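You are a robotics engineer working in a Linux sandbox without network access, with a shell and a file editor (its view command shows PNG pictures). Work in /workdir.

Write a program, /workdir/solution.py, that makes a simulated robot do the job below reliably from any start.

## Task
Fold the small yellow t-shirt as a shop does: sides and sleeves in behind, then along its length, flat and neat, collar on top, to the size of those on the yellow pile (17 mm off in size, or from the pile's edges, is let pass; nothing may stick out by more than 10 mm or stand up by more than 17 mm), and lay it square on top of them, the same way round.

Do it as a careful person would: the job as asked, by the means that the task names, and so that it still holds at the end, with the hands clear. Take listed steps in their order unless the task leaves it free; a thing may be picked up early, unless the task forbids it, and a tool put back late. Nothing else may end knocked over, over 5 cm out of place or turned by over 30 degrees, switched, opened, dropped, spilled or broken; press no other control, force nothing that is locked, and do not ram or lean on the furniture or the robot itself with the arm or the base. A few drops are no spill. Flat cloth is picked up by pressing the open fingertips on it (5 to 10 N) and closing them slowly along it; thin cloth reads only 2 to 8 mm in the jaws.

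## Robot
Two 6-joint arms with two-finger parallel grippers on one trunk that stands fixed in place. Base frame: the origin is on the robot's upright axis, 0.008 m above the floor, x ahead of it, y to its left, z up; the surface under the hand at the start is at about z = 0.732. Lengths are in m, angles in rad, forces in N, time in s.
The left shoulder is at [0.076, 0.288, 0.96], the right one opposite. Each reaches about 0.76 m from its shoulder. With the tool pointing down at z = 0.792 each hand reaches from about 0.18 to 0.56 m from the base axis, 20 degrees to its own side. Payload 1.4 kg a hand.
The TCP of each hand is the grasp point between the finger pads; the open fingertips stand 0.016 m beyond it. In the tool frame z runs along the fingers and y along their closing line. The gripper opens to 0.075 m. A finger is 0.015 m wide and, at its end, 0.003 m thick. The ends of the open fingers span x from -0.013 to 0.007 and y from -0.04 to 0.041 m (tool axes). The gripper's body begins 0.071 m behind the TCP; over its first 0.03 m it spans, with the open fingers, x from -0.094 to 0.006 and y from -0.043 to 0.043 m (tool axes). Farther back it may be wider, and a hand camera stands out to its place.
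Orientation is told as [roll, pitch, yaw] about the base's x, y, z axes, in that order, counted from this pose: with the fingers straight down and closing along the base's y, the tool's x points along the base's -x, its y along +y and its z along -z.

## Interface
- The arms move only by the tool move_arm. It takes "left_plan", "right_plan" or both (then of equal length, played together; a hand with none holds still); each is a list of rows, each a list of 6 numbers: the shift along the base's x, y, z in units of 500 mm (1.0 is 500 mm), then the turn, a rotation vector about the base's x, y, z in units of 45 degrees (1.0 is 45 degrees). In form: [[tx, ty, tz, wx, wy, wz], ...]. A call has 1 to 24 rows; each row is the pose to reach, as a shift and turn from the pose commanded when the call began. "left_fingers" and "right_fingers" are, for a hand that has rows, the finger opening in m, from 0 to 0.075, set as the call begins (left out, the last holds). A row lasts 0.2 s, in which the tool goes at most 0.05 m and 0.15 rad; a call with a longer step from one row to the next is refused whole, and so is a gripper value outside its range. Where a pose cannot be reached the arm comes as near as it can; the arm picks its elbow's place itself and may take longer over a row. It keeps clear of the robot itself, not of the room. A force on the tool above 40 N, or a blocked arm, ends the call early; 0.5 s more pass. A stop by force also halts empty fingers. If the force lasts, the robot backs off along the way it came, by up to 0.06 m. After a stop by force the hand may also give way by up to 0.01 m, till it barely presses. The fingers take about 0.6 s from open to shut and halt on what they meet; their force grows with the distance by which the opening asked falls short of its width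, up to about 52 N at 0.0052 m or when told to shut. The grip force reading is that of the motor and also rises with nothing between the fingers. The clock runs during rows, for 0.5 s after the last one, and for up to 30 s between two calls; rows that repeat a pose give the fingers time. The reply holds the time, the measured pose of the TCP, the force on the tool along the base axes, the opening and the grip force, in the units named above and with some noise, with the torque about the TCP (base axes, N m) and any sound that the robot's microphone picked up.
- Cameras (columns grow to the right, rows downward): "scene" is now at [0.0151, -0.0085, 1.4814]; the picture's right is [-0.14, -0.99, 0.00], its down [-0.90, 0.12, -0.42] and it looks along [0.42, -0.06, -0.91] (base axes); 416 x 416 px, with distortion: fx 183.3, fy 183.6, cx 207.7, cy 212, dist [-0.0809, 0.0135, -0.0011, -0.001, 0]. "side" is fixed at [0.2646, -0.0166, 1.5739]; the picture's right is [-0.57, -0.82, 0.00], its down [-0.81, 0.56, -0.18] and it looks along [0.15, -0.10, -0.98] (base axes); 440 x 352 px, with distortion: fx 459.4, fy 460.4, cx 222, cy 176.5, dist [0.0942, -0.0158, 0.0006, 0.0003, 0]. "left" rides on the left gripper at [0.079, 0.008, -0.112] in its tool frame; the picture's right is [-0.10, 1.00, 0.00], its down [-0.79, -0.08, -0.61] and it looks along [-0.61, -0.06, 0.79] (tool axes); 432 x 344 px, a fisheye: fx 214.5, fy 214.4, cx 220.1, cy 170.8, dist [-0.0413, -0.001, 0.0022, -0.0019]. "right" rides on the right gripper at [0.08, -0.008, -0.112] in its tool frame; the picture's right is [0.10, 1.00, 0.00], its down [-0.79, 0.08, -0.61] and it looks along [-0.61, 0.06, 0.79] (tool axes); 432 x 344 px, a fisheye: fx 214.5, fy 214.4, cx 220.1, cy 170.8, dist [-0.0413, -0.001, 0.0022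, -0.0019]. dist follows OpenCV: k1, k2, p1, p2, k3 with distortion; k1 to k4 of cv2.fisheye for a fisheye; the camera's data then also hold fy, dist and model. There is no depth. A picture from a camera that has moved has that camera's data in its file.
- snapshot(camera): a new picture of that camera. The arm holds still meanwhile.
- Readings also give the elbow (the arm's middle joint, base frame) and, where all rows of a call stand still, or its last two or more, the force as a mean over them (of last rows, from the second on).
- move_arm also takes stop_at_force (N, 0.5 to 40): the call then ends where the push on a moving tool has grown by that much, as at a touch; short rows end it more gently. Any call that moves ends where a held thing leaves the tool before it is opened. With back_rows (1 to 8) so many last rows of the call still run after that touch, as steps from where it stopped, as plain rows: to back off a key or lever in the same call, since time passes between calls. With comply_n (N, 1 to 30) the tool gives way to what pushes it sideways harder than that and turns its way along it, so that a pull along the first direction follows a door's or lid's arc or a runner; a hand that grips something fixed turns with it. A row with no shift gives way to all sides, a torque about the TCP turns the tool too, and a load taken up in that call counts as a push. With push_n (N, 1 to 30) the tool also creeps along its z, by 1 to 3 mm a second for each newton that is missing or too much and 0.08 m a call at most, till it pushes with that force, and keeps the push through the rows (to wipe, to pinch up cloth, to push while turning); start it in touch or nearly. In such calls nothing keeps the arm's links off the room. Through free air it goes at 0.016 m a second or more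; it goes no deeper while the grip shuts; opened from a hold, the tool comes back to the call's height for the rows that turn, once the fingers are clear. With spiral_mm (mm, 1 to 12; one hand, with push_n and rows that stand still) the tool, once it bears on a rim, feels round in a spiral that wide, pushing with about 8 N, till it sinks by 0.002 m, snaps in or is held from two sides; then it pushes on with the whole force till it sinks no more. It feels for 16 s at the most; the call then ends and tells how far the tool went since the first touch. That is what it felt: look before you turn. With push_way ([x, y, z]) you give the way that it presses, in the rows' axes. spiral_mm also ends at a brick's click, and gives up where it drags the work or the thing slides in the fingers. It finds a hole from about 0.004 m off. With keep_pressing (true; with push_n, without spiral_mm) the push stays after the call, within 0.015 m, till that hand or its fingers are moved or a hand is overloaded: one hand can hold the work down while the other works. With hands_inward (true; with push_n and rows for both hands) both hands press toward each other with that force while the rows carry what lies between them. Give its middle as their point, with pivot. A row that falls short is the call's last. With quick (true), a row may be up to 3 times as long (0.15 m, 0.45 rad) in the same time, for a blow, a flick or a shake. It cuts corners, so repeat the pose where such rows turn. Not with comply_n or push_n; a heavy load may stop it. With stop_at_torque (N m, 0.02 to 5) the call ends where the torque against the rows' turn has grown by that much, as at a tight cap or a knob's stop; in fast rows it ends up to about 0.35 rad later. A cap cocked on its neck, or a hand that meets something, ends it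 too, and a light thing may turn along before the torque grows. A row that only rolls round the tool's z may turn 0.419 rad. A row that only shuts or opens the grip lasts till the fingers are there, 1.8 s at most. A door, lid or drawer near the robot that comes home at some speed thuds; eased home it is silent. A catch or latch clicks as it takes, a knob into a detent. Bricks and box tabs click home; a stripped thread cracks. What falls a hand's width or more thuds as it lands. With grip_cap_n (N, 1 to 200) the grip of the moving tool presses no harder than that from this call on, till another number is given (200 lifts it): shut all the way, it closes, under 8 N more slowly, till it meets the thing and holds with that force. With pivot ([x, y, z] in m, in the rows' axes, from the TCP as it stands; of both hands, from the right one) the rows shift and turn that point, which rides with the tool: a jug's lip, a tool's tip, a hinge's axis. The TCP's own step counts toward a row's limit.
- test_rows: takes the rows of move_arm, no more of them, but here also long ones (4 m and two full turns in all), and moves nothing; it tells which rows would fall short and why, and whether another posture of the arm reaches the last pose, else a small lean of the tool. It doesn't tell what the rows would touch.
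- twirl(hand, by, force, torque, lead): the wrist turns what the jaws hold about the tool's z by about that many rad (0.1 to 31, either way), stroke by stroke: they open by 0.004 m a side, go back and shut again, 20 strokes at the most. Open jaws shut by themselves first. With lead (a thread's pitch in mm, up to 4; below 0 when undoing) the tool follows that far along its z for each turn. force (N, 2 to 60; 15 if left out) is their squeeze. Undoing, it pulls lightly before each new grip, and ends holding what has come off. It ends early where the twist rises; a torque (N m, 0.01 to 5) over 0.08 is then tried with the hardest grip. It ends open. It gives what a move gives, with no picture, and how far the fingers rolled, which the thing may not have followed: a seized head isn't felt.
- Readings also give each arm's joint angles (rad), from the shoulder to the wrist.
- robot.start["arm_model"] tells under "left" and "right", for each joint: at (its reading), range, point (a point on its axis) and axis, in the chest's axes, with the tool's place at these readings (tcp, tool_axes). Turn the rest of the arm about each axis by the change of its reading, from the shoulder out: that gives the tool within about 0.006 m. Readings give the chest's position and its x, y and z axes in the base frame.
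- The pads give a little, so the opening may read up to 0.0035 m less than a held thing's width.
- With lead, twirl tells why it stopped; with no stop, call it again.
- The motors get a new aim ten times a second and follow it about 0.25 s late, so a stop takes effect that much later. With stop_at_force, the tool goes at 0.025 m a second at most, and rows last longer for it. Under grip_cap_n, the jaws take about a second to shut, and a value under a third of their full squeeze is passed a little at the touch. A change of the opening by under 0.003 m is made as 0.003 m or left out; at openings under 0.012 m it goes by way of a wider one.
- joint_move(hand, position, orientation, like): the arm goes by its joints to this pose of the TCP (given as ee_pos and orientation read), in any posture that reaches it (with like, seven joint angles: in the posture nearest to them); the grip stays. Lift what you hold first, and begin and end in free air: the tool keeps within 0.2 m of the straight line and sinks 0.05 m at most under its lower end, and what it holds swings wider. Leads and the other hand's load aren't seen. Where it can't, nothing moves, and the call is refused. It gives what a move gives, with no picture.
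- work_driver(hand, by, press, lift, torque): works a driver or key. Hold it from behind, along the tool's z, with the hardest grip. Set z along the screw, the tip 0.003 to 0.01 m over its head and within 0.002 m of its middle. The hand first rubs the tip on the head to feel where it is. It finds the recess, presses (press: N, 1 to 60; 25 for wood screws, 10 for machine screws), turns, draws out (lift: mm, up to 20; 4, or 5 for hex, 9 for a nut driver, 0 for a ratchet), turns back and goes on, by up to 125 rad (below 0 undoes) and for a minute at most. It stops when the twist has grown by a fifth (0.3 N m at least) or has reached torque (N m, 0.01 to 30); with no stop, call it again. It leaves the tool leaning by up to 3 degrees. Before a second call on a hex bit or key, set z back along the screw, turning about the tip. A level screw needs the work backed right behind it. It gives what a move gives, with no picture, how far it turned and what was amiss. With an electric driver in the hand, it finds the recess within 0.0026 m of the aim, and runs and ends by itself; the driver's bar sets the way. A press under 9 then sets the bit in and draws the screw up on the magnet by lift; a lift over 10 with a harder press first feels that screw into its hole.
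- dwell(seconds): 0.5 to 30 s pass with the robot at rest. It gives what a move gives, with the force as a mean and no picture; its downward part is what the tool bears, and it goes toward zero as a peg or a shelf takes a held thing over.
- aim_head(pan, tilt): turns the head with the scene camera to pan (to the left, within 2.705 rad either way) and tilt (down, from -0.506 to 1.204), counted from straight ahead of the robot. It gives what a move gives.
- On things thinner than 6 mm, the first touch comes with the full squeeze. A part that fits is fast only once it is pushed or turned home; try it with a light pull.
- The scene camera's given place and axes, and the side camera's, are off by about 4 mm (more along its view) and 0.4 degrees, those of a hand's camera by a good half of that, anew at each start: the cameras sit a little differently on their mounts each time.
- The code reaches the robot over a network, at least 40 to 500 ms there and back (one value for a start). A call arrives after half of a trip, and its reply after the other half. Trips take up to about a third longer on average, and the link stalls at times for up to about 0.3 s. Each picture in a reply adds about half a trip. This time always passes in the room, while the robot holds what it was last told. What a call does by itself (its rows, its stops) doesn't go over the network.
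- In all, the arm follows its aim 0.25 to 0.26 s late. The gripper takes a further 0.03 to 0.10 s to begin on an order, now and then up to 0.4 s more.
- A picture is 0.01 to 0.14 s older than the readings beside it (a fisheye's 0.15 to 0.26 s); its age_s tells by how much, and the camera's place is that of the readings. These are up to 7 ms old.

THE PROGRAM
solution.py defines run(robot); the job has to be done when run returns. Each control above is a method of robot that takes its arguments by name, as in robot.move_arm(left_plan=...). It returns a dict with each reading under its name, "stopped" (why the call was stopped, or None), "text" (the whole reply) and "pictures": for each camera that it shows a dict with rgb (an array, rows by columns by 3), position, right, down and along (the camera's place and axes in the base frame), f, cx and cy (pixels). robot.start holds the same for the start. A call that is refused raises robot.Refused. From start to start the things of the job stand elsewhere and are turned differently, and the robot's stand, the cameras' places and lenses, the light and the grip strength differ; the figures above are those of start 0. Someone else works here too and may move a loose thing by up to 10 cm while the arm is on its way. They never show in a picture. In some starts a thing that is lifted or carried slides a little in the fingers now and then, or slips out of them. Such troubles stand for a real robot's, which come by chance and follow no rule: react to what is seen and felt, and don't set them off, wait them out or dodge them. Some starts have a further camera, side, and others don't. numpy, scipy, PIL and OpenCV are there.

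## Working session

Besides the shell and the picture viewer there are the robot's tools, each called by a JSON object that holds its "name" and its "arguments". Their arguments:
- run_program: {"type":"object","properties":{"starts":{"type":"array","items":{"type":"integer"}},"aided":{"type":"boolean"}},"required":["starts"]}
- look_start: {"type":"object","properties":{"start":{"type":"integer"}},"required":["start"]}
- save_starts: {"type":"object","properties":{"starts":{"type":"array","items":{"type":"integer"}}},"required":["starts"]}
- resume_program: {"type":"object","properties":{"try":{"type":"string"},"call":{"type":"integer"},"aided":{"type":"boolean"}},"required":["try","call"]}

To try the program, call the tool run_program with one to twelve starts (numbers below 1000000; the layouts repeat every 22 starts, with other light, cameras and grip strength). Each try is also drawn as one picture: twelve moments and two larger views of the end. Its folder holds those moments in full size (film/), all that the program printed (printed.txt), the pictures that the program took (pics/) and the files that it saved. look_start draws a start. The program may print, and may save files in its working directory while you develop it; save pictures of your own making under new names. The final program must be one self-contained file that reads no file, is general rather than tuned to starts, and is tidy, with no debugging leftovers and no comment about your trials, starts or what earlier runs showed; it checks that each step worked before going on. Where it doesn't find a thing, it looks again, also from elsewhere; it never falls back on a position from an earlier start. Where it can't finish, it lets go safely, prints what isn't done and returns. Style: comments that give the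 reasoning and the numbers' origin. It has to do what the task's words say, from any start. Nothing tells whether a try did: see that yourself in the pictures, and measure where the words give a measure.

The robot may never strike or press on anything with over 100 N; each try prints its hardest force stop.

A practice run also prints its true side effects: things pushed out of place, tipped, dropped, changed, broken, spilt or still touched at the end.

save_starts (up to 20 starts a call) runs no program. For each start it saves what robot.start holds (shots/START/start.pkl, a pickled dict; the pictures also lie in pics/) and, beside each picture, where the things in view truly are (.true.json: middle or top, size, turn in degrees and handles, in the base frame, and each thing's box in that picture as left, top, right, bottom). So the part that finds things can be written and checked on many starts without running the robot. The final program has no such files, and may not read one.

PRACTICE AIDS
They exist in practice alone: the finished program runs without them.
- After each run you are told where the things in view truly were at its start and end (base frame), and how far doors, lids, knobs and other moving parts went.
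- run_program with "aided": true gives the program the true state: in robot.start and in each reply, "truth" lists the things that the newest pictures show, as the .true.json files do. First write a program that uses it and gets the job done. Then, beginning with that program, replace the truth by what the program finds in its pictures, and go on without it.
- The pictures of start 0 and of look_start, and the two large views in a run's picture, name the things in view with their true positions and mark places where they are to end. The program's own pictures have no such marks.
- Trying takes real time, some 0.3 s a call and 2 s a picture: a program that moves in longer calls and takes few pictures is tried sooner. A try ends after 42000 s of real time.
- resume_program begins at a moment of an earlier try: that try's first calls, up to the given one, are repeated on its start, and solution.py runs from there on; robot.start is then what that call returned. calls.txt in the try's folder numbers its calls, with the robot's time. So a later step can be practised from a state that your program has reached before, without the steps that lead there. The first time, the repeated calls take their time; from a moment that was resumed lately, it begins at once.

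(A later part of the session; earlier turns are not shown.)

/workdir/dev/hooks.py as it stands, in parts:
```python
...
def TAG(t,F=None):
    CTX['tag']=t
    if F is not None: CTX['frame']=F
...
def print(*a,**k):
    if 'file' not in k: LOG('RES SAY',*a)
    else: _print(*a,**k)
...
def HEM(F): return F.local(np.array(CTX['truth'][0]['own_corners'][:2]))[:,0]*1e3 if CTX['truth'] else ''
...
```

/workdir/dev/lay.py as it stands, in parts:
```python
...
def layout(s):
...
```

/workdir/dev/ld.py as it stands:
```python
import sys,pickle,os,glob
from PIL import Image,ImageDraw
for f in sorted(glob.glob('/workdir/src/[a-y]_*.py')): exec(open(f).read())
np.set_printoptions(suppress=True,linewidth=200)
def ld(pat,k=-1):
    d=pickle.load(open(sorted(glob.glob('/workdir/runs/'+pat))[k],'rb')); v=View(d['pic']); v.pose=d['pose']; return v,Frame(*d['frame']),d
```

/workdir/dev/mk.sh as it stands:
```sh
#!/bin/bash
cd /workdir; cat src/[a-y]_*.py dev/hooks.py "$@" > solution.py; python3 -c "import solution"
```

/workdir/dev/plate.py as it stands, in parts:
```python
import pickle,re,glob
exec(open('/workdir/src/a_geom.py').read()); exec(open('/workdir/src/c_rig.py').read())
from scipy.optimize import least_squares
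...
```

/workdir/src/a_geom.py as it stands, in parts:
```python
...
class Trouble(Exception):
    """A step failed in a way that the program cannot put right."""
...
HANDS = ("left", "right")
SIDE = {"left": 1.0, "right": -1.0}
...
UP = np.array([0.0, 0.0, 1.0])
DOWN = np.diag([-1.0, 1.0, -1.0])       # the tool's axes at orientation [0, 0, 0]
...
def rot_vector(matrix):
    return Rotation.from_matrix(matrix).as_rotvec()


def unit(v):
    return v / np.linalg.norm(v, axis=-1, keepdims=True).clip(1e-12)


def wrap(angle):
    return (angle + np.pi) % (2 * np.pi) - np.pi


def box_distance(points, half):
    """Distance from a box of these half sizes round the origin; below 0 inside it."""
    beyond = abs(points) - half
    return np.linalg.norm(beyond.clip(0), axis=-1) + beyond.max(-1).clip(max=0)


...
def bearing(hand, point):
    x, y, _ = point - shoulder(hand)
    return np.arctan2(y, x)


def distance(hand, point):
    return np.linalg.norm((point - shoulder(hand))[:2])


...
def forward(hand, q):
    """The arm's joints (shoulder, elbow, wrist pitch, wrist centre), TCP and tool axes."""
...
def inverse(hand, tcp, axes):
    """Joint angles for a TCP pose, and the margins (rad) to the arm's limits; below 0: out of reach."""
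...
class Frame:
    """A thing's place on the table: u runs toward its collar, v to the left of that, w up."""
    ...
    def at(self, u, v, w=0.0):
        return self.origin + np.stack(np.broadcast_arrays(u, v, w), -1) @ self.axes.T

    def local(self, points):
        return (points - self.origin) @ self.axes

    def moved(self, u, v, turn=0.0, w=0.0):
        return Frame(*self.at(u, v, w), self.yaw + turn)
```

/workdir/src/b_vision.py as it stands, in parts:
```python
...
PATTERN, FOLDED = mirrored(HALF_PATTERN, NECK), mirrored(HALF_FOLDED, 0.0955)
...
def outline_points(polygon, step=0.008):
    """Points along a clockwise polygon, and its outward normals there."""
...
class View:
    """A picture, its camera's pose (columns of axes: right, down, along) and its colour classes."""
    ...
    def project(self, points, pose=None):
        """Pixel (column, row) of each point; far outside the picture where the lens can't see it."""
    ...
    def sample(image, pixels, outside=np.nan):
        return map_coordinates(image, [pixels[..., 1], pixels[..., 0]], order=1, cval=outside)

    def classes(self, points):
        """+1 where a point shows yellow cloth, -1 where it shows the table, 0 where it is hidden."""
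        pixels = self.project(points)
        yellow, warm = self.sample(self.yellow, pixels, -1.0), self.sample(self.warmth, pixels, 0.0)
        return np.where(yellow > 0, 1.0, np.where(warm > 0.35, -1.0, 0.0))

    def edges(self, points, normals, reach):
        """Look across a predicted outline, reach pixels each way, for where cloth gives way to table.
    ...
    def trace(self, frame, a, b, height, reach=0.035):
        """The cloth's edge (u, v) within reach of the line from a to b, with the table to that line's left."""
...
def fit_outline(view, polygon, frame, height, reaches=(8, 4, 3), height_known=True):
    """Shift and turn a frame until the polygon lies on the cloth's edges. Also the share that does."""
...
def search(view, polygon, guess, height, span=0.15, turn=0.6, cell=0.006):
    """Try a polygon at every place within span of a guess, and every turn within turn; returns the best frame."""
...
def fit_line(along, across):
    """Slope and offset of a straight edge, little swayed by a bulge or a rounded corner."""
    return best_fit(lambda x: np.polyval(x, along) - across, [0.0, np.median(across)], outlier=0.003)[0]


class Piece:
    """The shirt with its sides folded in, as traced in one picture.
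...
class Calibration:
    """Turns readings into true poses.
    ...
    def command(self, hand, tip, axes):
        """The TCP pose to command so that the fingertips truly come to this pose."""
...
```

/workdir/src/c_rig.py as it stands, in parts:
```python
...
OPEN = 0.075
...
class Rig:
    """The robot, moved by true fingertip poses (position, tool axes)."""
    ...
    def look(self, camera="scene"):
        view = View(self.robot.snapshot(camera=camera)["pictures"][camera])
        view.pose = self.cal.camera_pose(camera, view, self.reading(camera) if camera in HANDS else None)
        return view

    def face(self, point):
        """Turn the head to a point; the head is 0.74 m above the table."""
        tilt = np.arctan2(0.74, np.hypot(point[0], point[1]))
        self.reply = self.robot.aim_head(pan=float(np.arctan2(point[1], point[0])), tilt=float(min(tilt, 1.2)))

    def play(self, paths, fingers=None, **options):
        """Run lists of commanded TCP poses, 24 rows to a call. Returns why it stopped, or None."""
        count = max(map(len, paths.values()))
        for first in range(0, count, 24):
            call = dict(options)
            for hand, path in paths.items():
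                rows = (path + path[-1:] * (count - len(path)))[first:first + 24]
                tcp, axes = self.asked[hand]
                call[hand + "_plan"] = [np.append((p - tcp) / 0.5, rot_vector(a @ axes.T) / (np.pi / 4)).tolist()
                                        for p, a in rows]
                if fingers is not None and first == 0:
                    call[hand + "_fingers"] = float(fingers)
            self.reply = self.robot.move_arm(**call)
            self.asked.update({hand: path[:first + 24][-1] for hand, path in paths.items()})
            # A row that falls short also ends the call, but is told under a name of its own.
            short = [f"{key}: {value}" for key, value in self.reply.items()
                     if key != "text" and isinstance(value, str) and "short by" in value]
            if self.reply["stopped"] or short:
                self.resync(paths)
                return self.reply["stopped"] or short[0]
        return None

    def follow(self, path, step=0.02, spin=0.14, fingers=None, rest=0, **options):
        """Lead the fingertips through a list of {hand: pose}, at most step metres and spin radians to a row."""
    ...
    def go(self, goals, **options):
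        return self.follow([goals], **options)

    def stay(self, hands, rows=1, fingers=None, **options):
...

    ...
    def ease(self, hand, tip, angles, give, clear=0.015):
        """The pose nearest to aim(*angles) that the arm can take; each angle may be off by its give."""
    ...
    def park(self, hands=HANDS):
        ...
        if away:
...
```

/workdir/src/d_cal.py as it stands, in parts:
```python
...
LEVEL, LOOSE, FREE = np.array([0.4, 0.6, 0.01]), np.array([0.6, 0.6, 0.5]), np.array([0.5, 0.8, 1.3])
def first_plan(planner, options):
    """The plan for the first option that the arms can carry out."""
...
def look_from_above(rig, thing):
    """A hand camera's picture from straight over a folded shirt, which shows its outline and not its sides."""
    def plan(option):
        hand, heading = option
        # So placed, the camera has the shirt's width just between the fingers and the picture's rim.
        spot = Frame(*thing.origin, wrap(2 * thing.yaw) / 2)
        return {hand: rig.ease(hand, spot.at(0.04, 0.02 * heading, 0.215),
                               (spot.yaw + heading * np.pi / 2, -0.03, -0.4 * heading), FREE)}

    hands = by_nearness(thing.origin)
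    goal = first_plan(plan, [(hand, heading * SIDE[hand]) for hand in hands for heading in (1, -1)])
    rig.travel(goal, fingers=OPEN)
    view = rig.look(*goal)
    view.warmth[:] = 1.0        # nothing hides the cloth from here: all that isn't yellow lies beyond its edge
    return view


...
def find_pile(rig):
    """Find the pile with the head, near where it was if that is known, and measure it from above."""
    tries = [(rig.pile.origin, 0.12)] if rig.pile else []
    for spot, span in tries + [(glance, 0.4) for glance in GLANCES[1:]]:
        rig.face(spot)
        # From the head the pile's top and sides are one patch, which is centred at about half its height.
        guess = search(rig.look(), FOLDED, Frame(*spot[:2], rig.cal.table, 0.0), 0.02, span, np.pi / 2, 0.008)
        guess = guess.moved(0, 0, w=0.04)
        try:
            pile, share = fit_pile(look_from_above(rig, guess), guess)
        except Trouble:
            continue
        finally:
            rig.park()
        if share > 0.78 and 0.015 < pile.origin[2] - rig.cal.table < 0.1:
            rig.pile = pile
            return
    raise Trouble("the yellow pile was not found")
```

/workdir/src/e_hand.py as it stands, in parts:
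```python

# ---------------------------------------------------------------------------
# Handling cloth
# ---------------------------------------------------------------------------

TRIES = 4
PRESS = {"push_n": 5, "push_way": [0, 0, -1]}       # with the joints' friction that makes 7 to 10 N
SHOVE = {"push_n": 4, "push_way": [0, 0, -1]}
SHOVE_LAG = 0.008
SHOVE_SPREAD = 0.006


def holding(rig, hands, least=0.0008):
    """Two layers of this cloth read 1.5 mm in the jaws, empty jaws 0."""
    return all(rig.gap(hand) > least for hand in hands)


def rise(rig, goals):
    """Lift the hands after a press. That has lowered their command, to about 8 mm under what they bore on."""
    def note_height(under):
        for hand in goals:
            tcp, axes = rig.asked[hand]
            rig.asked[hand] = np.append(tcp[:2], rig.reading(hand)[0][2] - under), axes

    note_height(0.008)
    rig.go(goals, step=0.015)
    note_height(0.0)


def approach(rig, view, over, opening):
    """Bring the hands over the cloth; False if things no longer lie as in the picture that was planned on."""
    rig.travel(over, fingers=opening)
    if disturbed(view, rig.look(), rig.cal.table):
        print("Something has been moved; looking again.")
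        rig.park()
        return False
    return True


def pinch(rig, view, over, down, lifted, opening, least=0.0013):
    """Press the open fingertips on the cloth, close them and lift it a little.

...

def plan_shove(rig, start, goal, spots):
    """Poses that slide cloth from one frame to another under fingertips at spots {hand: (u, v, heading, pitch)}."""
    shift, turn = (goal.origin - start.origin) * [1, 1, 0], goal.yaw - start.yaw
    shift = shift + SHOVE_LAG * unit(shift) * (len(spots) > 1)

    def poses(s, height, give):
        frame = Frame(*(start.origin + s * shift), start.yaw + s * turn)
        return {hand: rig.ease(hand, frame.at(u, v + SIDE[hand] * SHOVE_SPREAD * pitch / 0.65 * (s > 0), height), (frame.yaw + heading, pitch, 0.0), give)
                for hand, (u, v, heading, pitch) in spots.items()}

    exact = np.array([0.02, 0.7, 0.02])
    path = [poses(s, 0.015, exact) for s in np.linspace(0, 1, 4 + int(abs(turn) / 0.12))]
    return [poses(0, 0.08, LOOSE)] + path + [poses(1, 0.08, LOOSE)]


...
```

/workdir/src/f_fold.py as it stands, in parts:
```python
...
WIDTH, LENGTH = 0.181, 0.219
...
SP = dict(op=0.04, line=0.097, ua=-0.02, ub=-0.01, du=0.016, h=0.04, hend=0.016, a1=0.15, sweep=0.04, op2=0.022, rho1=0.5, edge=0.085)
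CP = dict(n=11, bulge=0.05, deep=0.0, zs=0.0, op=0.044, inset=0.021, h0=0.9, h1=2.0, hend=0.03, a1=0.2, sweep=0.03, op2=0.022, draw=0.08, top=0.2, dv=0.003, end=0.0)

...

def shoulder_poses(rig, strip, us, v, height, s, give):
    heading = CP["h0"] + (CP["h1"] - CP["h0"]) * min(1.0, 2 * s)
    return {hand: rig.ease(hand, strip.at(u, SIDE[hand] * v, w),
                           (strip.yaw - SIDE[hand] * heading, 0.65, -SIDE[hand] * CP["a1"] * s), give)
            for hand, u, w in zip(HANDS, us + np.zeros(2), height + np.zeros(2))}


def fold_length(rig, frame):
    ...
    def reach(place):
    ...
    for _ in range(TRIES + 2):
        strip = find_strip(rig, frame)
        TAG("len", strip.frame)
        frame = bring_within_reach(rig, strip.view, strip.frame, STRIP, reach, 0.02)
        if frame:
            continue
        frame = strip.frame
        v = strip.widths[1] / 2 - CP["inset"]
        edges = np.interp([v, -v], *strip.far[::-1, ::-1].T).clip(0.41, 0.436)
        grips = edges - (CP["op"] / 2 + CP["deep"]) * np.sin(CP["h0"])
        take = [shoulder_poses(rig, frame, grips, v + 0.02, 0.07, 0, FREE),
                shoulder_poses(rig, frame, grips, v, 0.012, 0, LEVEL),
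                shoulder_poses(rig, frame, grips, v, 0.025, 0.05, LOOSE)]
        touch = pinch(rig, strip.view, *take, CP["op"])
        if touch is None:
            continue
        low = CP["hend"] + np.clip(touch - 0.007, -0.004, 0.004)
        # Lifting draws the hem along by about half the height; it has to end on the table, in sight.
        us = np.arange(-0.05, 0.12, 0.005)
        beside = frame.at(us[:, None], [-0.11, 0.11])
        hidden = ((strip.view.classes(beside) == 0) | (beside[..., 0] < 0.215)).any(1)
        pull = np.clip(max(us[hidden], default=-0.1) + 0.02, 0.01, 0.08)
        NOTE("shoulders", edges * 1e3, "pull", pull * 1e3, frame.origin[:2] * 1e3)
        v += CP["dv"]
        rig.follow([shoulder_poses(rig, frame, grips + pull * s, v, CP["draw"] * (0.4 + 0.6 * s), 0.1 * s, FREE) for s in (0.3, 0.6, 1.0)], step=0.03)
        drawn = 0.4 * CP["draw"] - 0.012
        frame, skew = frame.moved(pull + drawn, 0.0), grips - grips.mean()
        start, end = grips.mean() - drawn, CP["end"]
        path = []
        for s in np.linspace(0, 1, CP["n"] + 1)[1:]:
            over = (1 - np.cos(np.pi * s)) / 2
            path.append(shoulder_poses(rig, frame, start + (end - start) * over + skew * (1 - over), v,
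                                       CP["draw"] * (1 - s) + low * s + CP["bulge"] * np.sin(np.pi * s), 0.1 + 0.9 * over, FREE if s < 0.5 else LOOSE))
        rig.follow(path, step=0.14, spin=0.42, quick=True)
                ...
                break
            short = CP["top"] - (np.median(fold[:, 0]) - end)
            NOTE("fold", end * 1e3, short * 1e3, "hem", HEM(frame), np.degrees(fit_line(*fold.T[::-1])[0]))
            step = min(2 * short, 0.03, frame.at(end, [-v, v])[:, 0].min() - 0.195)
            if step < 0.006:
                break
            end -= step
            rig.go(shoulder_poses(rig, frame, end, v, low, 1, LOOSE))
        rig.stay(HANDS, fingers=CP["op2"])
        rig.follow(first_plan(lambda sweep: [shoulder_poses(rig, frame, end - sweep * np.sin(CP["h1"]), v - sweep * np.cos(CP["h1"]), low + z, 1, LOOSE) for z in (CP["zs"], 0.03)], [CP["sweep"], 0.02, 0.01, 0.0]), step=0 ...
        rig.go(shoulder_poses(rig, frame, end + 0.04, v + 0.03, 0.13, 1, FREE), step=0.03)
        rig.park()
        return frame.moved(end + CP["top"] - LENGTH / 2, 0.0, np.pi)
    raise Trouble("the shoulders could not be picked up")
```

View /tmp/a.png

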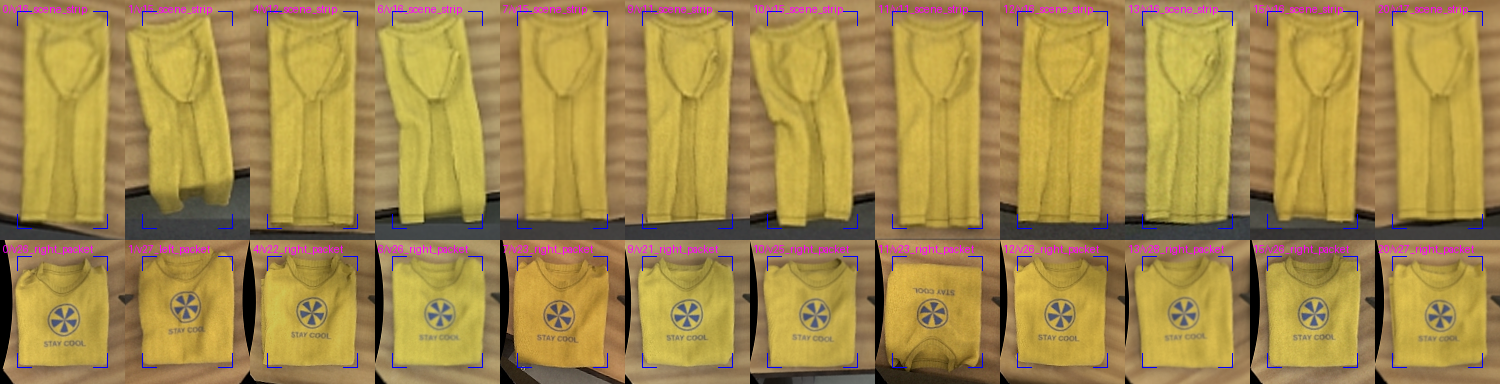

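```bash
cd /workdir && cp -r src src_034 && python3 - <<'E'
import re
def sub(f,a,b):
    s=open(f).read(); assert s.count(a)==1,(f,a,s.count(a)); open(f,'w').write(s.replace(a,b))
f='src/c_rig.py'
sub(f,'''    def play(self, paths, fingers=None, **options):''','''    def rows(self, hand, poses):
        tcp, axes = self.asked[hand]
        return [np.append((p - tcp) / 0.5, rot_vector(a @ axes.T) / (np.pi / 4)).tolist() for p, a in poses]

    def rehearse(self, path):
        """Have the robot check a list of {hand: pose}; it also knows about its trunk and the other arm."""
        call = {}
        for hand in path[0]:
            poses = [self.cal.command(hand, *path[k][hand]) for k in np.linspace(0, len(path) - 1, 18).astype(int)]
            way = np.linspace(inverse(hand, *self.asked[hand])[0], inverse(hand, *poses[0])[0], 8)[1:-1]
            call[hand + "_plan"] = self.rows(hand, [forward(hand, q)[1:] for q in way] + poses)
        answer = self.robot.test_rows(**call)["text"]
        if "short by" in answer:
            NOTE("rehearsal", answer[:200])
            raise Trouble(answer)

    def play(self, paths, fingers=None, **options):''')
sub(f,'''                rows = (path + path[-1:] * (count - len(path)))[first:first + 24]
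                tcp, axes = self.asked[hand]
                call[hand + "_plan"] = [np.append((p - tcp) / 0.5, rot_vector(a @ axes.T) / (np.pi / 4)).tolist()
                                        for p, a in rows]
''','''                call[hand + "_plan"] = self.rows(hand, (path + path[-1:] * (count - len(path)))[first:first + 24])
''')
f='src/e_hand.py'; s=open(f).read()
s=s[:s.index('def plan_shove')]+'''def lift_off(rig, hands):
    """Take the hands straight up from wherever a press has ended, and park them."""
    rise(rig, {hand: raised(rig, hand, 0.07) for hand in hands})
    rig.park()


def raised(rig, hand, by):
    tip, axes = rig.tip(hand)
    yaw, lean, dip = Rotation.from_matrix(axes @ DOWN).as_euler("ZXY")
    return rig.ease(hand, tip + by * UP, (yaw, -dip, lean), FREE)


def pile_distance(rig, frame, outline):
    return box_distance(rig.pile.local(frame.at(*outline_points(outline, 0.02)[0].T))[:, :2], [0.11, 0.09]).min()


def overhang_gauge(view, table):
    """A function that tells how far points lie beyond what this picture shows of the table and the cloth on it."""
    grid = Frame(0, -1.0, table, 0).at(0.005 * np.arange(220)[:, None], 0.005 * np.arange(360))
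    other = cv2.morphologyEx(np.uint8(view.classes(grid) == 0), cv2.MORPH_OPEN, np.ones((15, 15)))    # not a print
    beyond = 0.005 * cv2.distanceTransform(other, cv2.DIST_L2, 3)
    return lambda points: View.sample(beyond, points[:, 1::-1] / 0.005 + [200, 0], 1.0).max()


def plan_shove(rig, start, goal, spots):
    """Steps (frame, poses) that slide cloth to a goal under fingertips at spots {hand: (u, v, heading, pitch)}."""
    def poses(frame, height, give, spread=0.0):
        return {hand: rig.ease(hand, frame.at(u, v + SIDE[hand] * spread * pitch, height),
                               (frame.yaw + heading, pitch, 0.0), give)
                for hand, (u, v, heading, pitch) in spots.items()}

    shift, turn = (goal.origin - start.origin) * [1, 1, 0], goal.yaw - start.yaw
    shift = shift + SHOVE_LAG * unit(shift)
    frames = [Frame(*(start.origin + s * shift), start.yaw + s * turn) for s in np.linspace(0, 1, 6 + int(abs(turn) / 0.12))]
    # The last step is tried first, since it is the likeliest to be out of reach.
    steps = [(frame, poses(frame, 0.015, EXACT, SHOVE_SPREAD * (frame is not frames[0]))) for frame in frames[::-1]]
    steps = [(start, poses(start, 0.08, LOOSE))] + steps[::-1]
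    rig.rehearse([step[1] for step in steps])
    return steps


def shove(rig, view, steps):
    """Cloth grips the fingertips and itself better than the table, so under a light press it slides as one piece.

    Returns the frame that the hands have got it to.
    """
    frames, (over, down, *path) = zip(*steps)
    if not approach(rig, view, over, OPEN):
        return frames[0]
    stopped = rig.go(down) or rig.stay(down, 7, **SHOVE) or rig.follow(path, step=0.015, rest=1, **SHOVE)
    if stopped:
        print("Sliding the shirt ended early:", stopped)
    hand = next(iter(down))
    tip, axes = rig.tip(hand)
    reached = np.argmin([np.linalg.norm(poses[hand][0] - tip) + 0.1 * np.linalg.norm(poses[hand][1] - axes) for _, poses in steps])
    lift_off(rig, down)
    return frames[reached]


def bring_within_reach(rig, view, shirt, outline, reach, overhang):
    """Slide the shirt with both hands, no farther than needed, to where reach(frame) raises no Trouble.

    Returns its new frame, or None if the shirt can stay. overhang is how far it may leave the bare table.
    """
    def plan(place):
        if pile_distance(rig, place, outline) < 0.02:
            raise Trouble("the pile is in the way")
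        for u, v in ((0.0, 0.0), (0.015, 0.01), (0.015, -0.01)):        # a shove may fall short by so much
            reach(place.moved(u, v))
        ways = [unit(shirt.local(place.at(0.22, 0.0))[:2] - [0.22, 0.0]), (-1.0, 0.0)]
        return first_plan(lambda spots: plan_shove(rig, shirt, place, spots),
                          [stance(middle, *way) for way in ways for middle in (0.22, 0.19, 0.25, 0.16)])

    def stance(middle, du, dv):
        # Cloth wrinkles where it is pushed or left to trail far, so the hands stand abreast, ahead of its middle.
        # They lean in from the sides, so that they fit next to each other. No fingertip may be beyond the hem:
        # on the bare table it would jam.
        return {hand: (max(0.075, middle + 0.06 * du + 0.11 * side * dv), outline[0, 1] * (0.3 * dv + 0.7 * side * abs(du)),
                       -side * np.pi / 2, 0.65) for hand, side in SIDE.items()}

    def cost(place):
        points = place.at(*rim.T)
        return np.linalg.norm(points - shirt.at(*rim.T), axis=1).max() + 3 * max(0.0, beyond(points) - overhang)

    try:
        reach(shirt)
        return None
    except Trouble:
        rim, beyond = outline_points(outline, 0.03)[0], overhang_gauge(view, rig.cal.table)
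    places = [shirt.moved(u, v, turn) for u in np.arange(-0.24, 0.11, 0.01) for v in np.arange(-0.24, 0.25, 0.02)
              for turn in (0.0, -shirt.yaw / 2, -shirt.yaw)]
    steps = first_plan(plan, sorted(places, key=cost))
    NOTE("shove", shirt.local(steps[-1][0].origin)[:2] * 1e3, np.degrees(steps[-1][0].yaw - shirt.yaw), steps[-1][0].origin[:2] * 1e3)
    return shove(rig, view, steps)
'''
s=s.replace('SHOVE_SPREAD = 0.006','SHOVE_SPREAD = 0.009\nEXACT = np.array([0.02, 0.75, 0.02])')
open(f,'w').write(s)

f='src/f_fold.py'; s=open(f).read()
a=s.index("        edges = np.interp([v, -v]"); b=s.index("        take = [shoulder_poses")
s=s[:a]+'''        edges = np.interp([v, -v], *strip.far[::-1, ::-1].T).clip(0.41, 0.436)
        grips = edges.mean() - (CP["op"] / 2 + CP["deep"]) * np.sin(CP["h0"])
'''+s[b:]
a=s.index("        drawn = 0.4"); b=s.index('        rig.stay(HANDS, fingers=CP["op2"])')
s=s[:a]+'''        held, frame = frame.moved(grips + pull, 0.0), find_hem(rig.look(), frame.moved(pull + 0.4 * CP["draw"] - 0.012, 0.0))
        start, end = frame.local(held.origin), CP["end"]
        path = []
        for s in np.linspace(0, 1, CP["n"] + 1)[1:]:
            over = (1 - np.cos(np.pi * s)) / 2
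            askew = max(0.0, 1 - 2 * over)
            place = frame.moved(start[0] + (end - start[0]) * over, askew * start[1] + over * CP["aside"], askew * (held.yaw - frame.yaw))
            path.append(shoulder_poses(rig, place, 0.0, v, CP["draw"] * (1 - s) + low * s + CP["bulge"] * np.sin(np.pi * s),
                                       0.1 + 0.9 * over, FREE if s < 0.5 else LOOSE))
        rig.follow(path, step=0.14, spin=0.42, quick=True)
        TAG("cend", frame.moved(0.305, 0, np.pi)); rig.look(); NOTE("fold hem", HEM(frame))
'''+s[b:]
s=s.replace('''def shoulder_poses(''','''def find_hem(view, guess):
    """The frame of the strip's hem half, which lies flat while the shoulders are held up."""
    sides = [view.trace(guess, *[(0.015, side * 0.088), (0.2, side * 0.088)][::side], 0.008) for side in (1, -1)]
    frame = guess
    if min(map(len, sides)) > 20:
        slope, offset = np.mean([fit_line(*edge.T) for edge in sides], axis=0)
        frame = guess.moved(0.0, offset, np.arctan(slope))
    hem = view.trace(frame, (0.0, -0.07), (0.0, 0.07), 0.005)
    if len(hem) > 8:
        frame = frame.moved(np.median(hem[:, 0]), 0.0)
    NOTE("hem", list(map(len, sides)), len(hem), guess.local(frame.origin)[:2] * 1e3, np.degrees(frame.yaw - guess.yaw), HEM(frame))
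    return frame


def shoulder_poses(''').replace("draw=0.08, top=0.2, dv=0.003, end=0.0)","draw=0.07, top=0.2, dv=0.001, end=0.0, aside=-0.002)")
open(f,'w').write(s)
sub('src/d_cal.py','''    view.warmth[:] = 1.0        # nothing hides the cloth from here: all that isn't yellow lies beyond its edge
''','''    view.warmth[:] = 1.0        # nothing hides the cloth from here: all that isn't yellow lies beyond its edge
    rig.park()
''')
sub('src/d_cal.py','''        finally:
            rig.park()
''','')
open('src/g_place.py','w').write('''

# ---------------------------------------------------------------------------
# Laying the folded shirt on the pile
# ---------------------------------------------------------------------------

KP = dict(heading=-0.8, a=0.25, op=0.055, out=0.006, phi=0.77, L=0.185, high=0.04, low=0.02, stages=(0.10, 0.06, 0.035), end=0.012,
          sweep=0.03, op2=0.03, most=0.5, bias=0.003, corner=0.97)
PACKET = 1.04 * FOLDED


def find_print(view, guess, span=0.07):
    """The print on the shirt's front: a frame at its round emblem, with u pointing away from the words under it."""
    grid = np.stack(np.meshgrid(*[0.0015 * np.arange(-100, 101)] * 2, indexing="ij"), -1)
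    ink, radius = view.classes(guess.at(grid[..., 0], grid[..., 1])) < 1, np.linalg.norm(grid, axis=-1)
    disc, rim = radius[69:-69, 69:-69] < 0.033, abs(radius[69:-69, 69:-69] - 0.041) < 0.005
    score = cv2.filter2D(np.float32(ink), -1, disc / disc.sum() - 1.5 * rim / rim.sum()) * (radius < span)
    if score.max() < 0.25:
        return None
    middle, spots = grid.reshape(-1, 2)[score.argmax()], grid[ink]
    for _ in range(2):
        middle = spots[np.linalg.norm(spots - middle, axis=1) < 0.04].mean(0)
    away = np.sum(middle - spots[abs(np.linalg.norm(spots - middle, axis=1) - 0.056) < 0.013], axis=0)
    return guess.moved(*middle, np.arctan2(away[1], away[0]))


def measure_packet(view, guess):
    """The folded shirt, in a frame at its middle; size runs from the fold to the collar's points."""
    emblem = find_print(view, guess.moved(0, 0, w=0.018))
    if emblem is None:
        raise Trouble("the folded shirt does not show its front")
    if np.cos(emblem.yaw - guess.yaw) < 0:
        guess = guess.moved(0.0, 0.0, np.pi)
    packet = Piece(view, search(view, PACKET, guess, 0.012, turn=0.7), -LENGTH / 2, LENGTH / 2, 0.02)
    if min(len(packet.near), len(packet.far)) < 8:
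        raise Trouble("the folded shirt's ends can't be made out")
    near, far = np.median(packet.near[:, 0]), np.sort(packet.far[:, 0])[-2]
    length = far - near
    packet = Piece(view, packet.frame.moved((near + far) / 2, 0.0), -length / 2, length / 2, 0.02)
    packet.length, packet.emblem = length, packet.frame.local(emblem.origin)[:2]
    NOTE("packet", length * 1e3, packet.widths * 1e3, guess.local(packet.frame.origin)[:2] * 1e3, np.degrees(wrap(packet.frame.yaw - guess.yaw)), "emblem", packet.emblem * 1e3, np.degrees(wrap(emblem.yaw - packet.frame.yaw)))
    return packet


def locate_packet(view, guess):
    frame, share = fit_outline(view, PACKET, search(view, PACKET, guess, 0.012, turn=0.7), 0.012, (5, 4))
    NOTE("located", share * 100, guess.local(frame.origin)[:2] * 1e3, np.degrees(wrap(frame.yaw - guess.yaw)))
    return frame


def starting_place(rig, view):
    """Where the folded shirt is drawn from: as nearly on the pile's diagonal as reach and free table allow."""
    def check(turn):
        u, v = 0.085 + 0.195 * np.array([np.cos(KP["phi"] + turn), np.sin(KP["phi"] + turn)]) + [0.005, -0.003]
        place = Frame(*rig.pile.at(u, v)[:2], rig.cal.table, rig.pile.yaw + turn)
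        if distance("right", place.origin) > 0.705 or beyond(place.at(*1.15 * PACKET.T)) > 0:
            raise Trouble("there is no room beside the pile")
        return place

    beyond = overhang_gauge(view, rig.cal.table)
    return first_plan(check, np.arange(0.0, 1.0, 0.1))


def plan_slide(rig, start, goal):
    """One hand presses on the middle and takes the folded shirt to the goal, or part of the way there."""
    def plan(option):
        turn, end, hand = option
        way = [Frame(*(start.origin + s * (end - start.origin)), start.yaw + s * turn) for s in np.linspace(0, 1, 12)]
        if min(pile_distance(rig, frame, PACKET) for frame in way[1:]) < min(0.015, pile_distance(rig, start, PACKET)):
            raise Trouble("the pile is in the way")
        # Far out, the hand has to slant along the arm, and may have to press on the near side of the middle.
        far = max(way[::11], key=lambda frame: distance(hand, frame.origin))
        heading = bearing(hand, far.origin) - far.yaw
        u, v = -max(0.0, distance(hand, far.origin) - 0.66) * np.array([np.cos(heading), np.sin(heading)])
        if distance(hand, far.origin) > 0.72:
            raise Trouble("the folded shirt is out of reach")
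        if abs(turn) > 0.6:
            heading = bearing(hand, (start.origin + end) / 2) - start.yaw - turn / 2
        return plan_shove(rig, start, way[-1], {hand: (u, v, heading, 0.0)})

    turn = wrap(goal.yaw - start.yaw)
    aside = goal.origin + 0.1 * rig.pile.axes[:, 1]
    ends = [goal.origin] + [start.origin + share * (aside - start.origin) for share in (1.0, 0.7, 0.5, 0.3, 0.0)]
    return first_plan(plan, [(turn * part, end, hand) for part in (1.0, 0.5) for end in ends for hand in HANDS[::-1]])


def bring_beside_pile(rig, frame):
    for _ in range(TRIES + 2):
        TAG("turn", frame.moved(-0.22, 0))
        view = rig.look()
        frame, goal = locate_packet(view, frame), starting_place(rig, view)
        NOTE("goal", np.degrees(goal.yaw - rig.pile.yaw), goal.local(frame.origin)[:2] * 1e3, np.degrees(wrap(frame.yaw - goal.yaw)), pile_distance(rig, frame, PACKET) * 1e3)
        if (np.linalg.norm(frame.origin - goal.origin) < 0.03 and abs(wrap(frame.yaw - goal.yaw)) < 0.12
                and pile_distance(rig, frame, PACKET) > 0.015):
            return frame, view
        frame = shove(rig, view, plan_slide(rig, frame, goal))
    raise Trouble("the folded shirt could not be brought beside the pile")


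def corner_pose(rig, frame, grip, height, give=LOOSE):
    return {"right": rig.ease("right", frame.at(*grip, height), (frame.yaw + KP["heading"], 0.0, KP["a"]), give)}


def draw_onto_pile(rig, packet, grip):
    def place(along, aside, turn):
        return track.moved(along, aside, turn - K["phi"]).moved(*-axle)

    K = KP
    axle = grip + K["L"] * np.array([np.cos(K["phi"]), np.sin(K["phi"])])
    track, first = rig.pile.moved(*axle, K["phi"]), K["stages"][0]
    along, aside, _ = track.local(packet.frame.at(*axle))
    turn = np.arctan2(aside, along - 0.06)
    goal = np.array([0.06 + 0.04 * np.cos(turn), 0.04 * np.sin(turn)])
    rig.follow([corner_pose(rig, place(*([along, aside] + s * (goal - [along, aside])), turn), grip, w)
                for s, w in ((0.1, 0.6 * K["high"]), (0.3, K["high"]), (0.8, K["high"]), (1, K["low"]))])
    now = place(*goal, turn)
    for stage in K["stages"][1:] + (K["end"],):
        emblem = find_print(rig.look("right"), now.moved(*packet.emblem, w=0.02))
        if emblem:
            seen, planned = now.local(emblem.origin)[:2] - grip, packet.emblem - grip
            off = wrap(np.arctan2(seen[1], seen[0]) - np.arctan2(planned[1], planned[0])) + K["bias"] / 0.12
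            now = now.moved(*grip, off).moved(*-grip)
            NOTE("at", track.local(now.at(*axle))[:2] * 1e3, np.degrees(off), (np.linalg.norm(seen) - np.linalg.norm(planned)) * 1e3)
        along, aside, _ = track.local(now.at(*axle))
        way = max(along - stage, 0.0)
        turn = np.clip(np.arctan2(aside, max(way, 0.02)), -K["most"], K["most"])
        left = aside - np.tan(turn) * way
        now = place(along - way, left, 0.5 * left / K["L"] if stage == K["end"] else 0.0 if stage < 0.04 else turn / 2)
        rig.follow([corner_pose(rig, f, grip, K["low"]) for f in (place(along - 0.15 * way, aside, turn), place(along - 0.9 * way, left, turn), now)], step=0.015)
    return now


def lay_on_pile(rig, frame):
    K = KP
    rig.face(rig.pile.at(0.1, 0.2))
    for _ in range(TRIES):
        frame, view = bring_beside_pile(rig, frame)
        TAG("packet", frame.moved(-0.22, 0))
        packet = measure_packet(look_from_above(rig, frame), frame)
        turned, frame = np.cos(packet.frame.yaw - frame.yaw) < 0.9, packet.frame
        if turned:
            continue
        inward = np.array([-np.sin(K["heading"]), np.cos(K["heading"])])
        grip = -K["corner"] * np.array([packet.length, packet.widths[0]]) / 2 + inward * (K["op"] / 2 * np.cos(K["a"]) - K["out"])
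        if pinch(rig, view, corner_pose(rig, frame, grip, 0.09), corner_pose(rig, frame, grip, 0.016, np.array([0.2, 0.75, 0.1])),
                 corner_pose(rig, frame, grip, 0.03), K["op"], 0.0025) is None:
            continue
        TAG("drag", rig.pile.moved(-0.22, 0))
        frame = draw_onto_pile(rig, packet, grip)
        rig.stay(["right"], fingers=K["op2"])
        rig.follow(first_plan(lambda sweep: [corner_pose(rig, frame, grip - sweep * inward, w) for w in (K["low"], 0.08)], [K["sweep"], 0.02, 0.01, 0.0]), step=0.015)
        TAG("laid", rig.pile.moved(-0.22, 0))
        view = look_from_above(rig, rig.pile)
        rig.look()
        NOTE("end", (rig.pile.local(find_print(view, rig.pile.moved(0, 0, w=0.02)).origin)[:2] - packet.emblem) * 1e3)
        measure_packet(view, rig.pile)
        return
    raise Trouble("the folded shirt could not be picked up")
''')
E
cat > dev/feas2.py <<'E'
exec(open('/workdir/dev/ld.py').read())
sys.path.insert(0,'/workdir/dev'); import lay,time
def NOTE(*a): pass
Rig.rehearse=lambda s,p:None
ims=[]
for s in range(22):
    F,P=lay.layout(s); rig=Rig.__new__(Rig); rig.cal=Calibration(); rig.cal.table=F.origin[2]; rig.pile=Frame(*P.origin,P.yaw); frame=Frame(0.33,0.03,F.origin[2],np.pi+F.yaw)
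    if glob.glob(f'/workdir/runs/034_start{s}/v*turn*'):
        view,frame,_=ld(f'034_start{s}/v*turn*',0); frame=frame.moved(0.22,0); og=overhang_gauge
        d=pickle.load(open(f'/workdir/state/cal_{s}.pkl','rb')); rig.cal.errors,rig.cal.table=d['errors'],d['table']
    else: view=None; og=overhang_gauge; overhang_gauge=lambda *a:(lambda p:0)
    out=[]
    try:
        goal=starting_place(rig,view); out.append('turn %.1f d %.2f gap %.0f'%(goal.yaw-P.yaw,distance('right',goal.origin),1e3*pile_distance(rig,goal,PACKET)))
        for k in range(5):
            st=plan_slide(rig,frame,goal); out.append(f"{list(st[0][1])[0][0]}{np.degrees(st[-1][0].yaw-frame.yaw):.0f}°/{np.linalg.norm(st[-1][0].origin-frame.origin):.2f}"); frame=st[-1][0]
            if np.linalg.norm(frame.origin-goal.origin)<0.03 and abs(wrap(frame.yaw-goal.yaw))<0.1: break
        grip=np.array([-0.092,-0.074])
        for f,g,w,give in((goal,grip,0.09,LOOSE),(goal,grip,0.016,np.array([0.2,0.75,0.1])),(rig.pile,grip+0.008,0.02,LOOSE),(rig.pile,grip-0.013,0.02,LOOSE)):
            A=corner_pose(rig,f,g,w,give)['right'][1]; y,l,p=Rotation.from_matrix(A@DOWN).as_euler('ZXY'); out.append('(%.1f %.1f %.1f)'%(y-f.yaw,-p,l))
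    except Trouble as e: out.append(str(e))
    overhang_gauge=og
    print(s,*out)
    if view:
        r=0.004; uv=view.project(Frame(0,0,F.origin[2],0).at(1.05-np.arange(220)[:,None]*r,0.2-np.arange(260)*r)).astype(np.float32)
        im=Image.fromarray(cv2.remap(view.lens['rgb'],uv[...,0],uv[...,1],1)); D=ImageDraw.Draw(im); D.polygon([((0.2-q[1])/r,(1.05-q[0])/r) for q in goal.at(*PACKET.T)],outline=(0,0,255)); D.text((3,3),str(s),fill=(255,0,255)); ims.append(np.array(im))
Image.fromarray(np.vstack([np.hstack(ims[:6]),np.hstack(ims[6:])])).save('/tmp/a.png')
E
python3 dev/feas2.py
```

```text
0 turn 0.0 d 0.61 gap 50 r147°/0.35 r0°/0.19 (-0.8 -0.0 0.3) (-0.8 -0.0 0.3) (-0.8 -0.0 0.3) (-0.8 -0.0 0.3)
1 turn 0.6 d 0.69 gap 60 l-166°/0.20 l0°/0.18 (-0.9 0.2 0.4) (-0.8 0.4 0.3) (-0.8 -0.0 0.3) (-0.8 -0.0 0.3)
2 turn 0.0 d 0.62 gap 50 r175°/0.21 r0°/0.25 (-0.8 -0.0 0.2) (-0.8 -0.0 0.2) (-0.8 -0.0 0.2) (-0.8 -0.0 0.2)
3 turn 0.0 d 0.52 gap 50 r-170°/0.32 (-0.8 -0.0 0.2) (-0.8 -0.0 0.2) (-0.8 -0.0 0.2) (-0.8 -0.0 0.2)
4 turn 0.0 d 0.53 gap 50 r-176°/0.40 (-0.8 -0.0 0.3) (-0.8 -0.0 0.3) (-0.8 -0.0 0.3) (-0.8 -0.0 0.3)
5 turn 0.0 d 0.54 gap 50 r-161°/0.38 (-0.8 -0.0 0.3) (-0.8 -0.0 0.3) (-0.8 -0.0 0.3) (-0.8 -0.0 0.3)
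6 turn 0.3 d 0.70 gap 55 l-156°/0.19 l0°/0.19 l0°/0.11 (-0.9 0.4 0.5) (-0.8 0.5 0.3) (-0.8 -0.0 0.3) (-0.8 -0.0 0.3)
7 turn 0.0 d 0.52 gap 50 r-147°/0.16 (-0.8 -0.0 0.2) (-0.8 -0.0 0.2) (-0.8 -0.0 0.2) (-0.8 -0.0 0.2)
8 turn 0.0 d 0.51 gap 50 r-171°/0.33 (-0.8 -0.0 0.2) (-0.8 -0.0 0.2) (-0.8 -0.0 0.2) (-0.8 -0.0 0.2)
9 turn 0.0 d 0.59 gap 50 r175°/0.21 r0°/0.25 (-0.8 -0.0 0.3) (-0.8 -0.0 0.3) (-0.8 -0.0 0.3) (-0.8 -0.0 0.3)
10 turn 0.0 d 0.62 gap 50 l-180°/0.21 r0°/0.14 (-0.8 -0.0 0.2) (-0.8 -0.0 0.2) (-0.8 -0.0 0.2) (-0.8 -0.0 0.2)
11 turn 0.0 d 0.46 gap 50 r-175°/0.29 (-0.8 -0.0 0.2) (-0.8 -0.0 0.2) (-0.8 -0.0 0.2) (-0.8 -0.0 0.2)
12 turn 0.0 d 0.52 gap 50 r-169°/0.38 (-0.8 -0.0 0.2) (-0.8 -0.0 0.2) (-0.8 -0.0 0.2) (-0.8 -0.0 0.2)
13 turn 0.4 d 0.65 gap 57 r175°/0.42 r0°/0.21 (-0.8 0.1 0.3) (-0.8 0.0 0.3) (-0.8 -0.0 0.3) (-0.8 -0.0 0.3)
14 turn 0.0 d 0.68 gap 50 r-179°/0.22 r0°/0.27 (-0.9 0.3 0.4) (-0.8 0.3 0.3) (-0.8 -0.0 0.2) (-0.8 0.0 0.2)
15 turn 0.0 d 0.66 gap 50 r146°/0.32 r0°/0.22 r0°/0.03 r0°/0.00 r0°/0.00 (-0.8 0.1 0.3) (-0.8 0.1 0.3) (-0.8 -0.0 0.3) (-0.8 -0.0 0.3)
16 turn 0.0 d 0.58 gap 50 r-174°/0.16 r0°/0.20 (-0.8 -0.0 0.2) (-0.8 -0.0 0.2) (-0.8 -0.0 0.2) (-0.8 -0.0 0.2)
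17 turn 0.0 d 0.67 gap 50 r-174°/0.12 r0°/0.31 (-0.8 0.1 0.3) (-0.8 0.1 0.3) (-0.8 -0.0 0.2) (-0.8 -0.0 0.2)
18 turn 0.0 d 0.53 gap 50 r-173°/0.29 (-0.8 -0.0 0.3) (-0.8 -0.0 0.3) (-0.8 -0.0 0.3) (-0.8 -0.0 0.3)
19 turn 0.0 d 0.61 gap 50 r151°/0.27 r0°/0.30 (-0.8 -0.0 0.2) (-0.8 -0.0 0.2) (-0.8 -0.0 0.2) (-0.8 -0.0 0.2)
20 turn 0.0 d 0.67 gap 50 r-172°/0.19 r0°/0.22 (-0.8 0.1 0.3) (-0.8 0.1 0.3) (-0.8 0.0 0.3) (-0.8 0.0 0.3)
21 turn 0.0 d 0.54 gap 50 r-170°/0.40 (-0.8 -0.0 0.3) (-0.8 -0.0 0.3) (-0.8 -0.0 0.3) (-0.8 -0.0 0.3)
```

View /tmp/a.png

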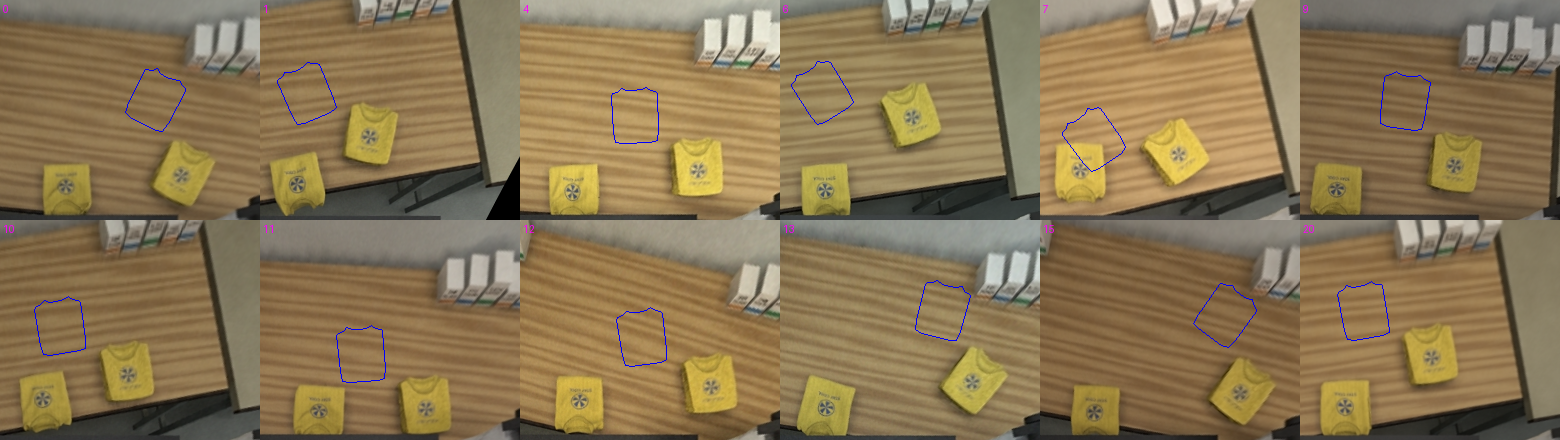

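```bash
cd /workdir && cat > dev/sub.py <<'E'
def sub(f,a,b):
    f='/workdir/'+f; s=open(f).read(); assert s.count(a)==1,(f,a,s.count(a)); open(f,'w').write(s.replace(a,b))
E
python3 - <<'E'
exec(open('dev/sub.py').read())
f='src/e_hand.py'
sub(f,'''    other = cv2.morphologyEx(np.uint8(view.classes(grid) == 0), cv2.MORPH_OPEN, np.ones((15, 15)))    # not a print
    beyond = 0.005 * cv2.distanceTransform(other, cv2.DIST_L2, 3)
''','''    seen = view.classes(grid)
    cloth = cv2.morphologyEx(np.uint8(seen == 1), cv2.MORPH_CLOSE, np.ones((15, 15)))      # with its print
    beyond = 0.005 * cv2.distanceTransform(np.uint8(seen == 0) & (1 - cv2.dilate(cloth, np.ones((5, 5)))), cv2.DIST_L2, 3)
''')
sub(f,"[:, :2], [0.11, 0.09]).min()","[:, :2], [0.105, 0.09]).min()")
f='src/g_place.py'
sub(f,"0.085 + 0.195 *","0.085 + 0.18 *")
sub(f,'''> 0.705 or beyond(place.at(*1.15 * PACKET.T)) > 0:''','''> 0.7 or beyond(place.at(*outline_points(1.25 * PACKET)[0].T)) > 0.004:''')
sub(f,"far.origin) - 0.66)","far.origin) - 0.64)")
sub(f,"< min(0.015, pile","< min(0.012, pile")
sub(f,"pile_distance(rig, frame, PACKET) > 0.015):","pile_distance(rig, frame, PACKET) > 0.018):")
E
python3 dev/feas2.py | cut -d'(' -f1
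cat > dev/v.py <<'E'
VAR={}
for k,s in enumerate([0,1,4,6,7,9,10,11,12,13,15,20]):
    VAR[s]=dict(CP=[dict(a1=0.5,h1=2.0),dict(a1=0.2,h1=1.6),dict(a1=0.5,h1=1.6),dict(a1=0.5,h1=2.0,hend=0.022,sweep=0.04)][k%4])
E
dev/mk.sh dev/v.py
```

```text
0 turn 0.0 d 0.59 gap 39 r147°/0.34 r0°/0.19 
1 turn 0.5 d 0.69 gap 44 l-172°/0.20 l0°/0.19 
2 turn 0.0 d 0.60 gap 39 r175°/0.21 r0°/0.25 
3 turn 0.0 d 0.51 gap 39 r-170°/0.32 
4 turn 0.0 d 0.52 gap 39 r-176°/0.40 
5 turn 0.0 d 0.53 gap 39 r-161°/0.39 
6 turn 0.3 d 0.70 gap 42 l-156°/0.19 r0°/0.21 
7 turn 0.0 d 0.51 gap 39 r-147°/0.16 
8 turn 0.0 d 0.50 gap 39 r-171°/0.33 
9 turn 0.0 d 0.58 gap 39 r175°/0.29 r0°/0.18 
10 turn 0.0 d 0.61 gap 39 l-180°/0.20 r0°/0.14 
11 turn 0.0 d 0.45 gap 39 r-175°/0.29 
12 turn 0.0 d 0.51 gap 39 r-169°/0.38 
13 turn 0.5 d 0.62 gap 44 r-179°/0.41 r0°/0.21 
14 turn 0.0 d 0.67 gap 39 r-179°/0.21 r0°/0.27 
15 turn 0.0 d 0.64 gap 39 r146°/0.31 r0°/0.34 
16 turn 0.0 d 0.56 gap 39 r-174°/0.34 
17 turn 0.0 d 0.66 gap 39 r-174°/0.20 r0°/0.24 
18 turn 0.0 d 0.52 gap 39 r-173°/0.29 
19 turn 0.0 d 0.59 gap 39 r151°/0.27 r0°/0.30 
20 turn 0.0 d 0.66 gap 39 r-172°/0.19 r0°/0.22 
21 turn 0.0 d 0.53 gap 39 r-170°/0.40 
```

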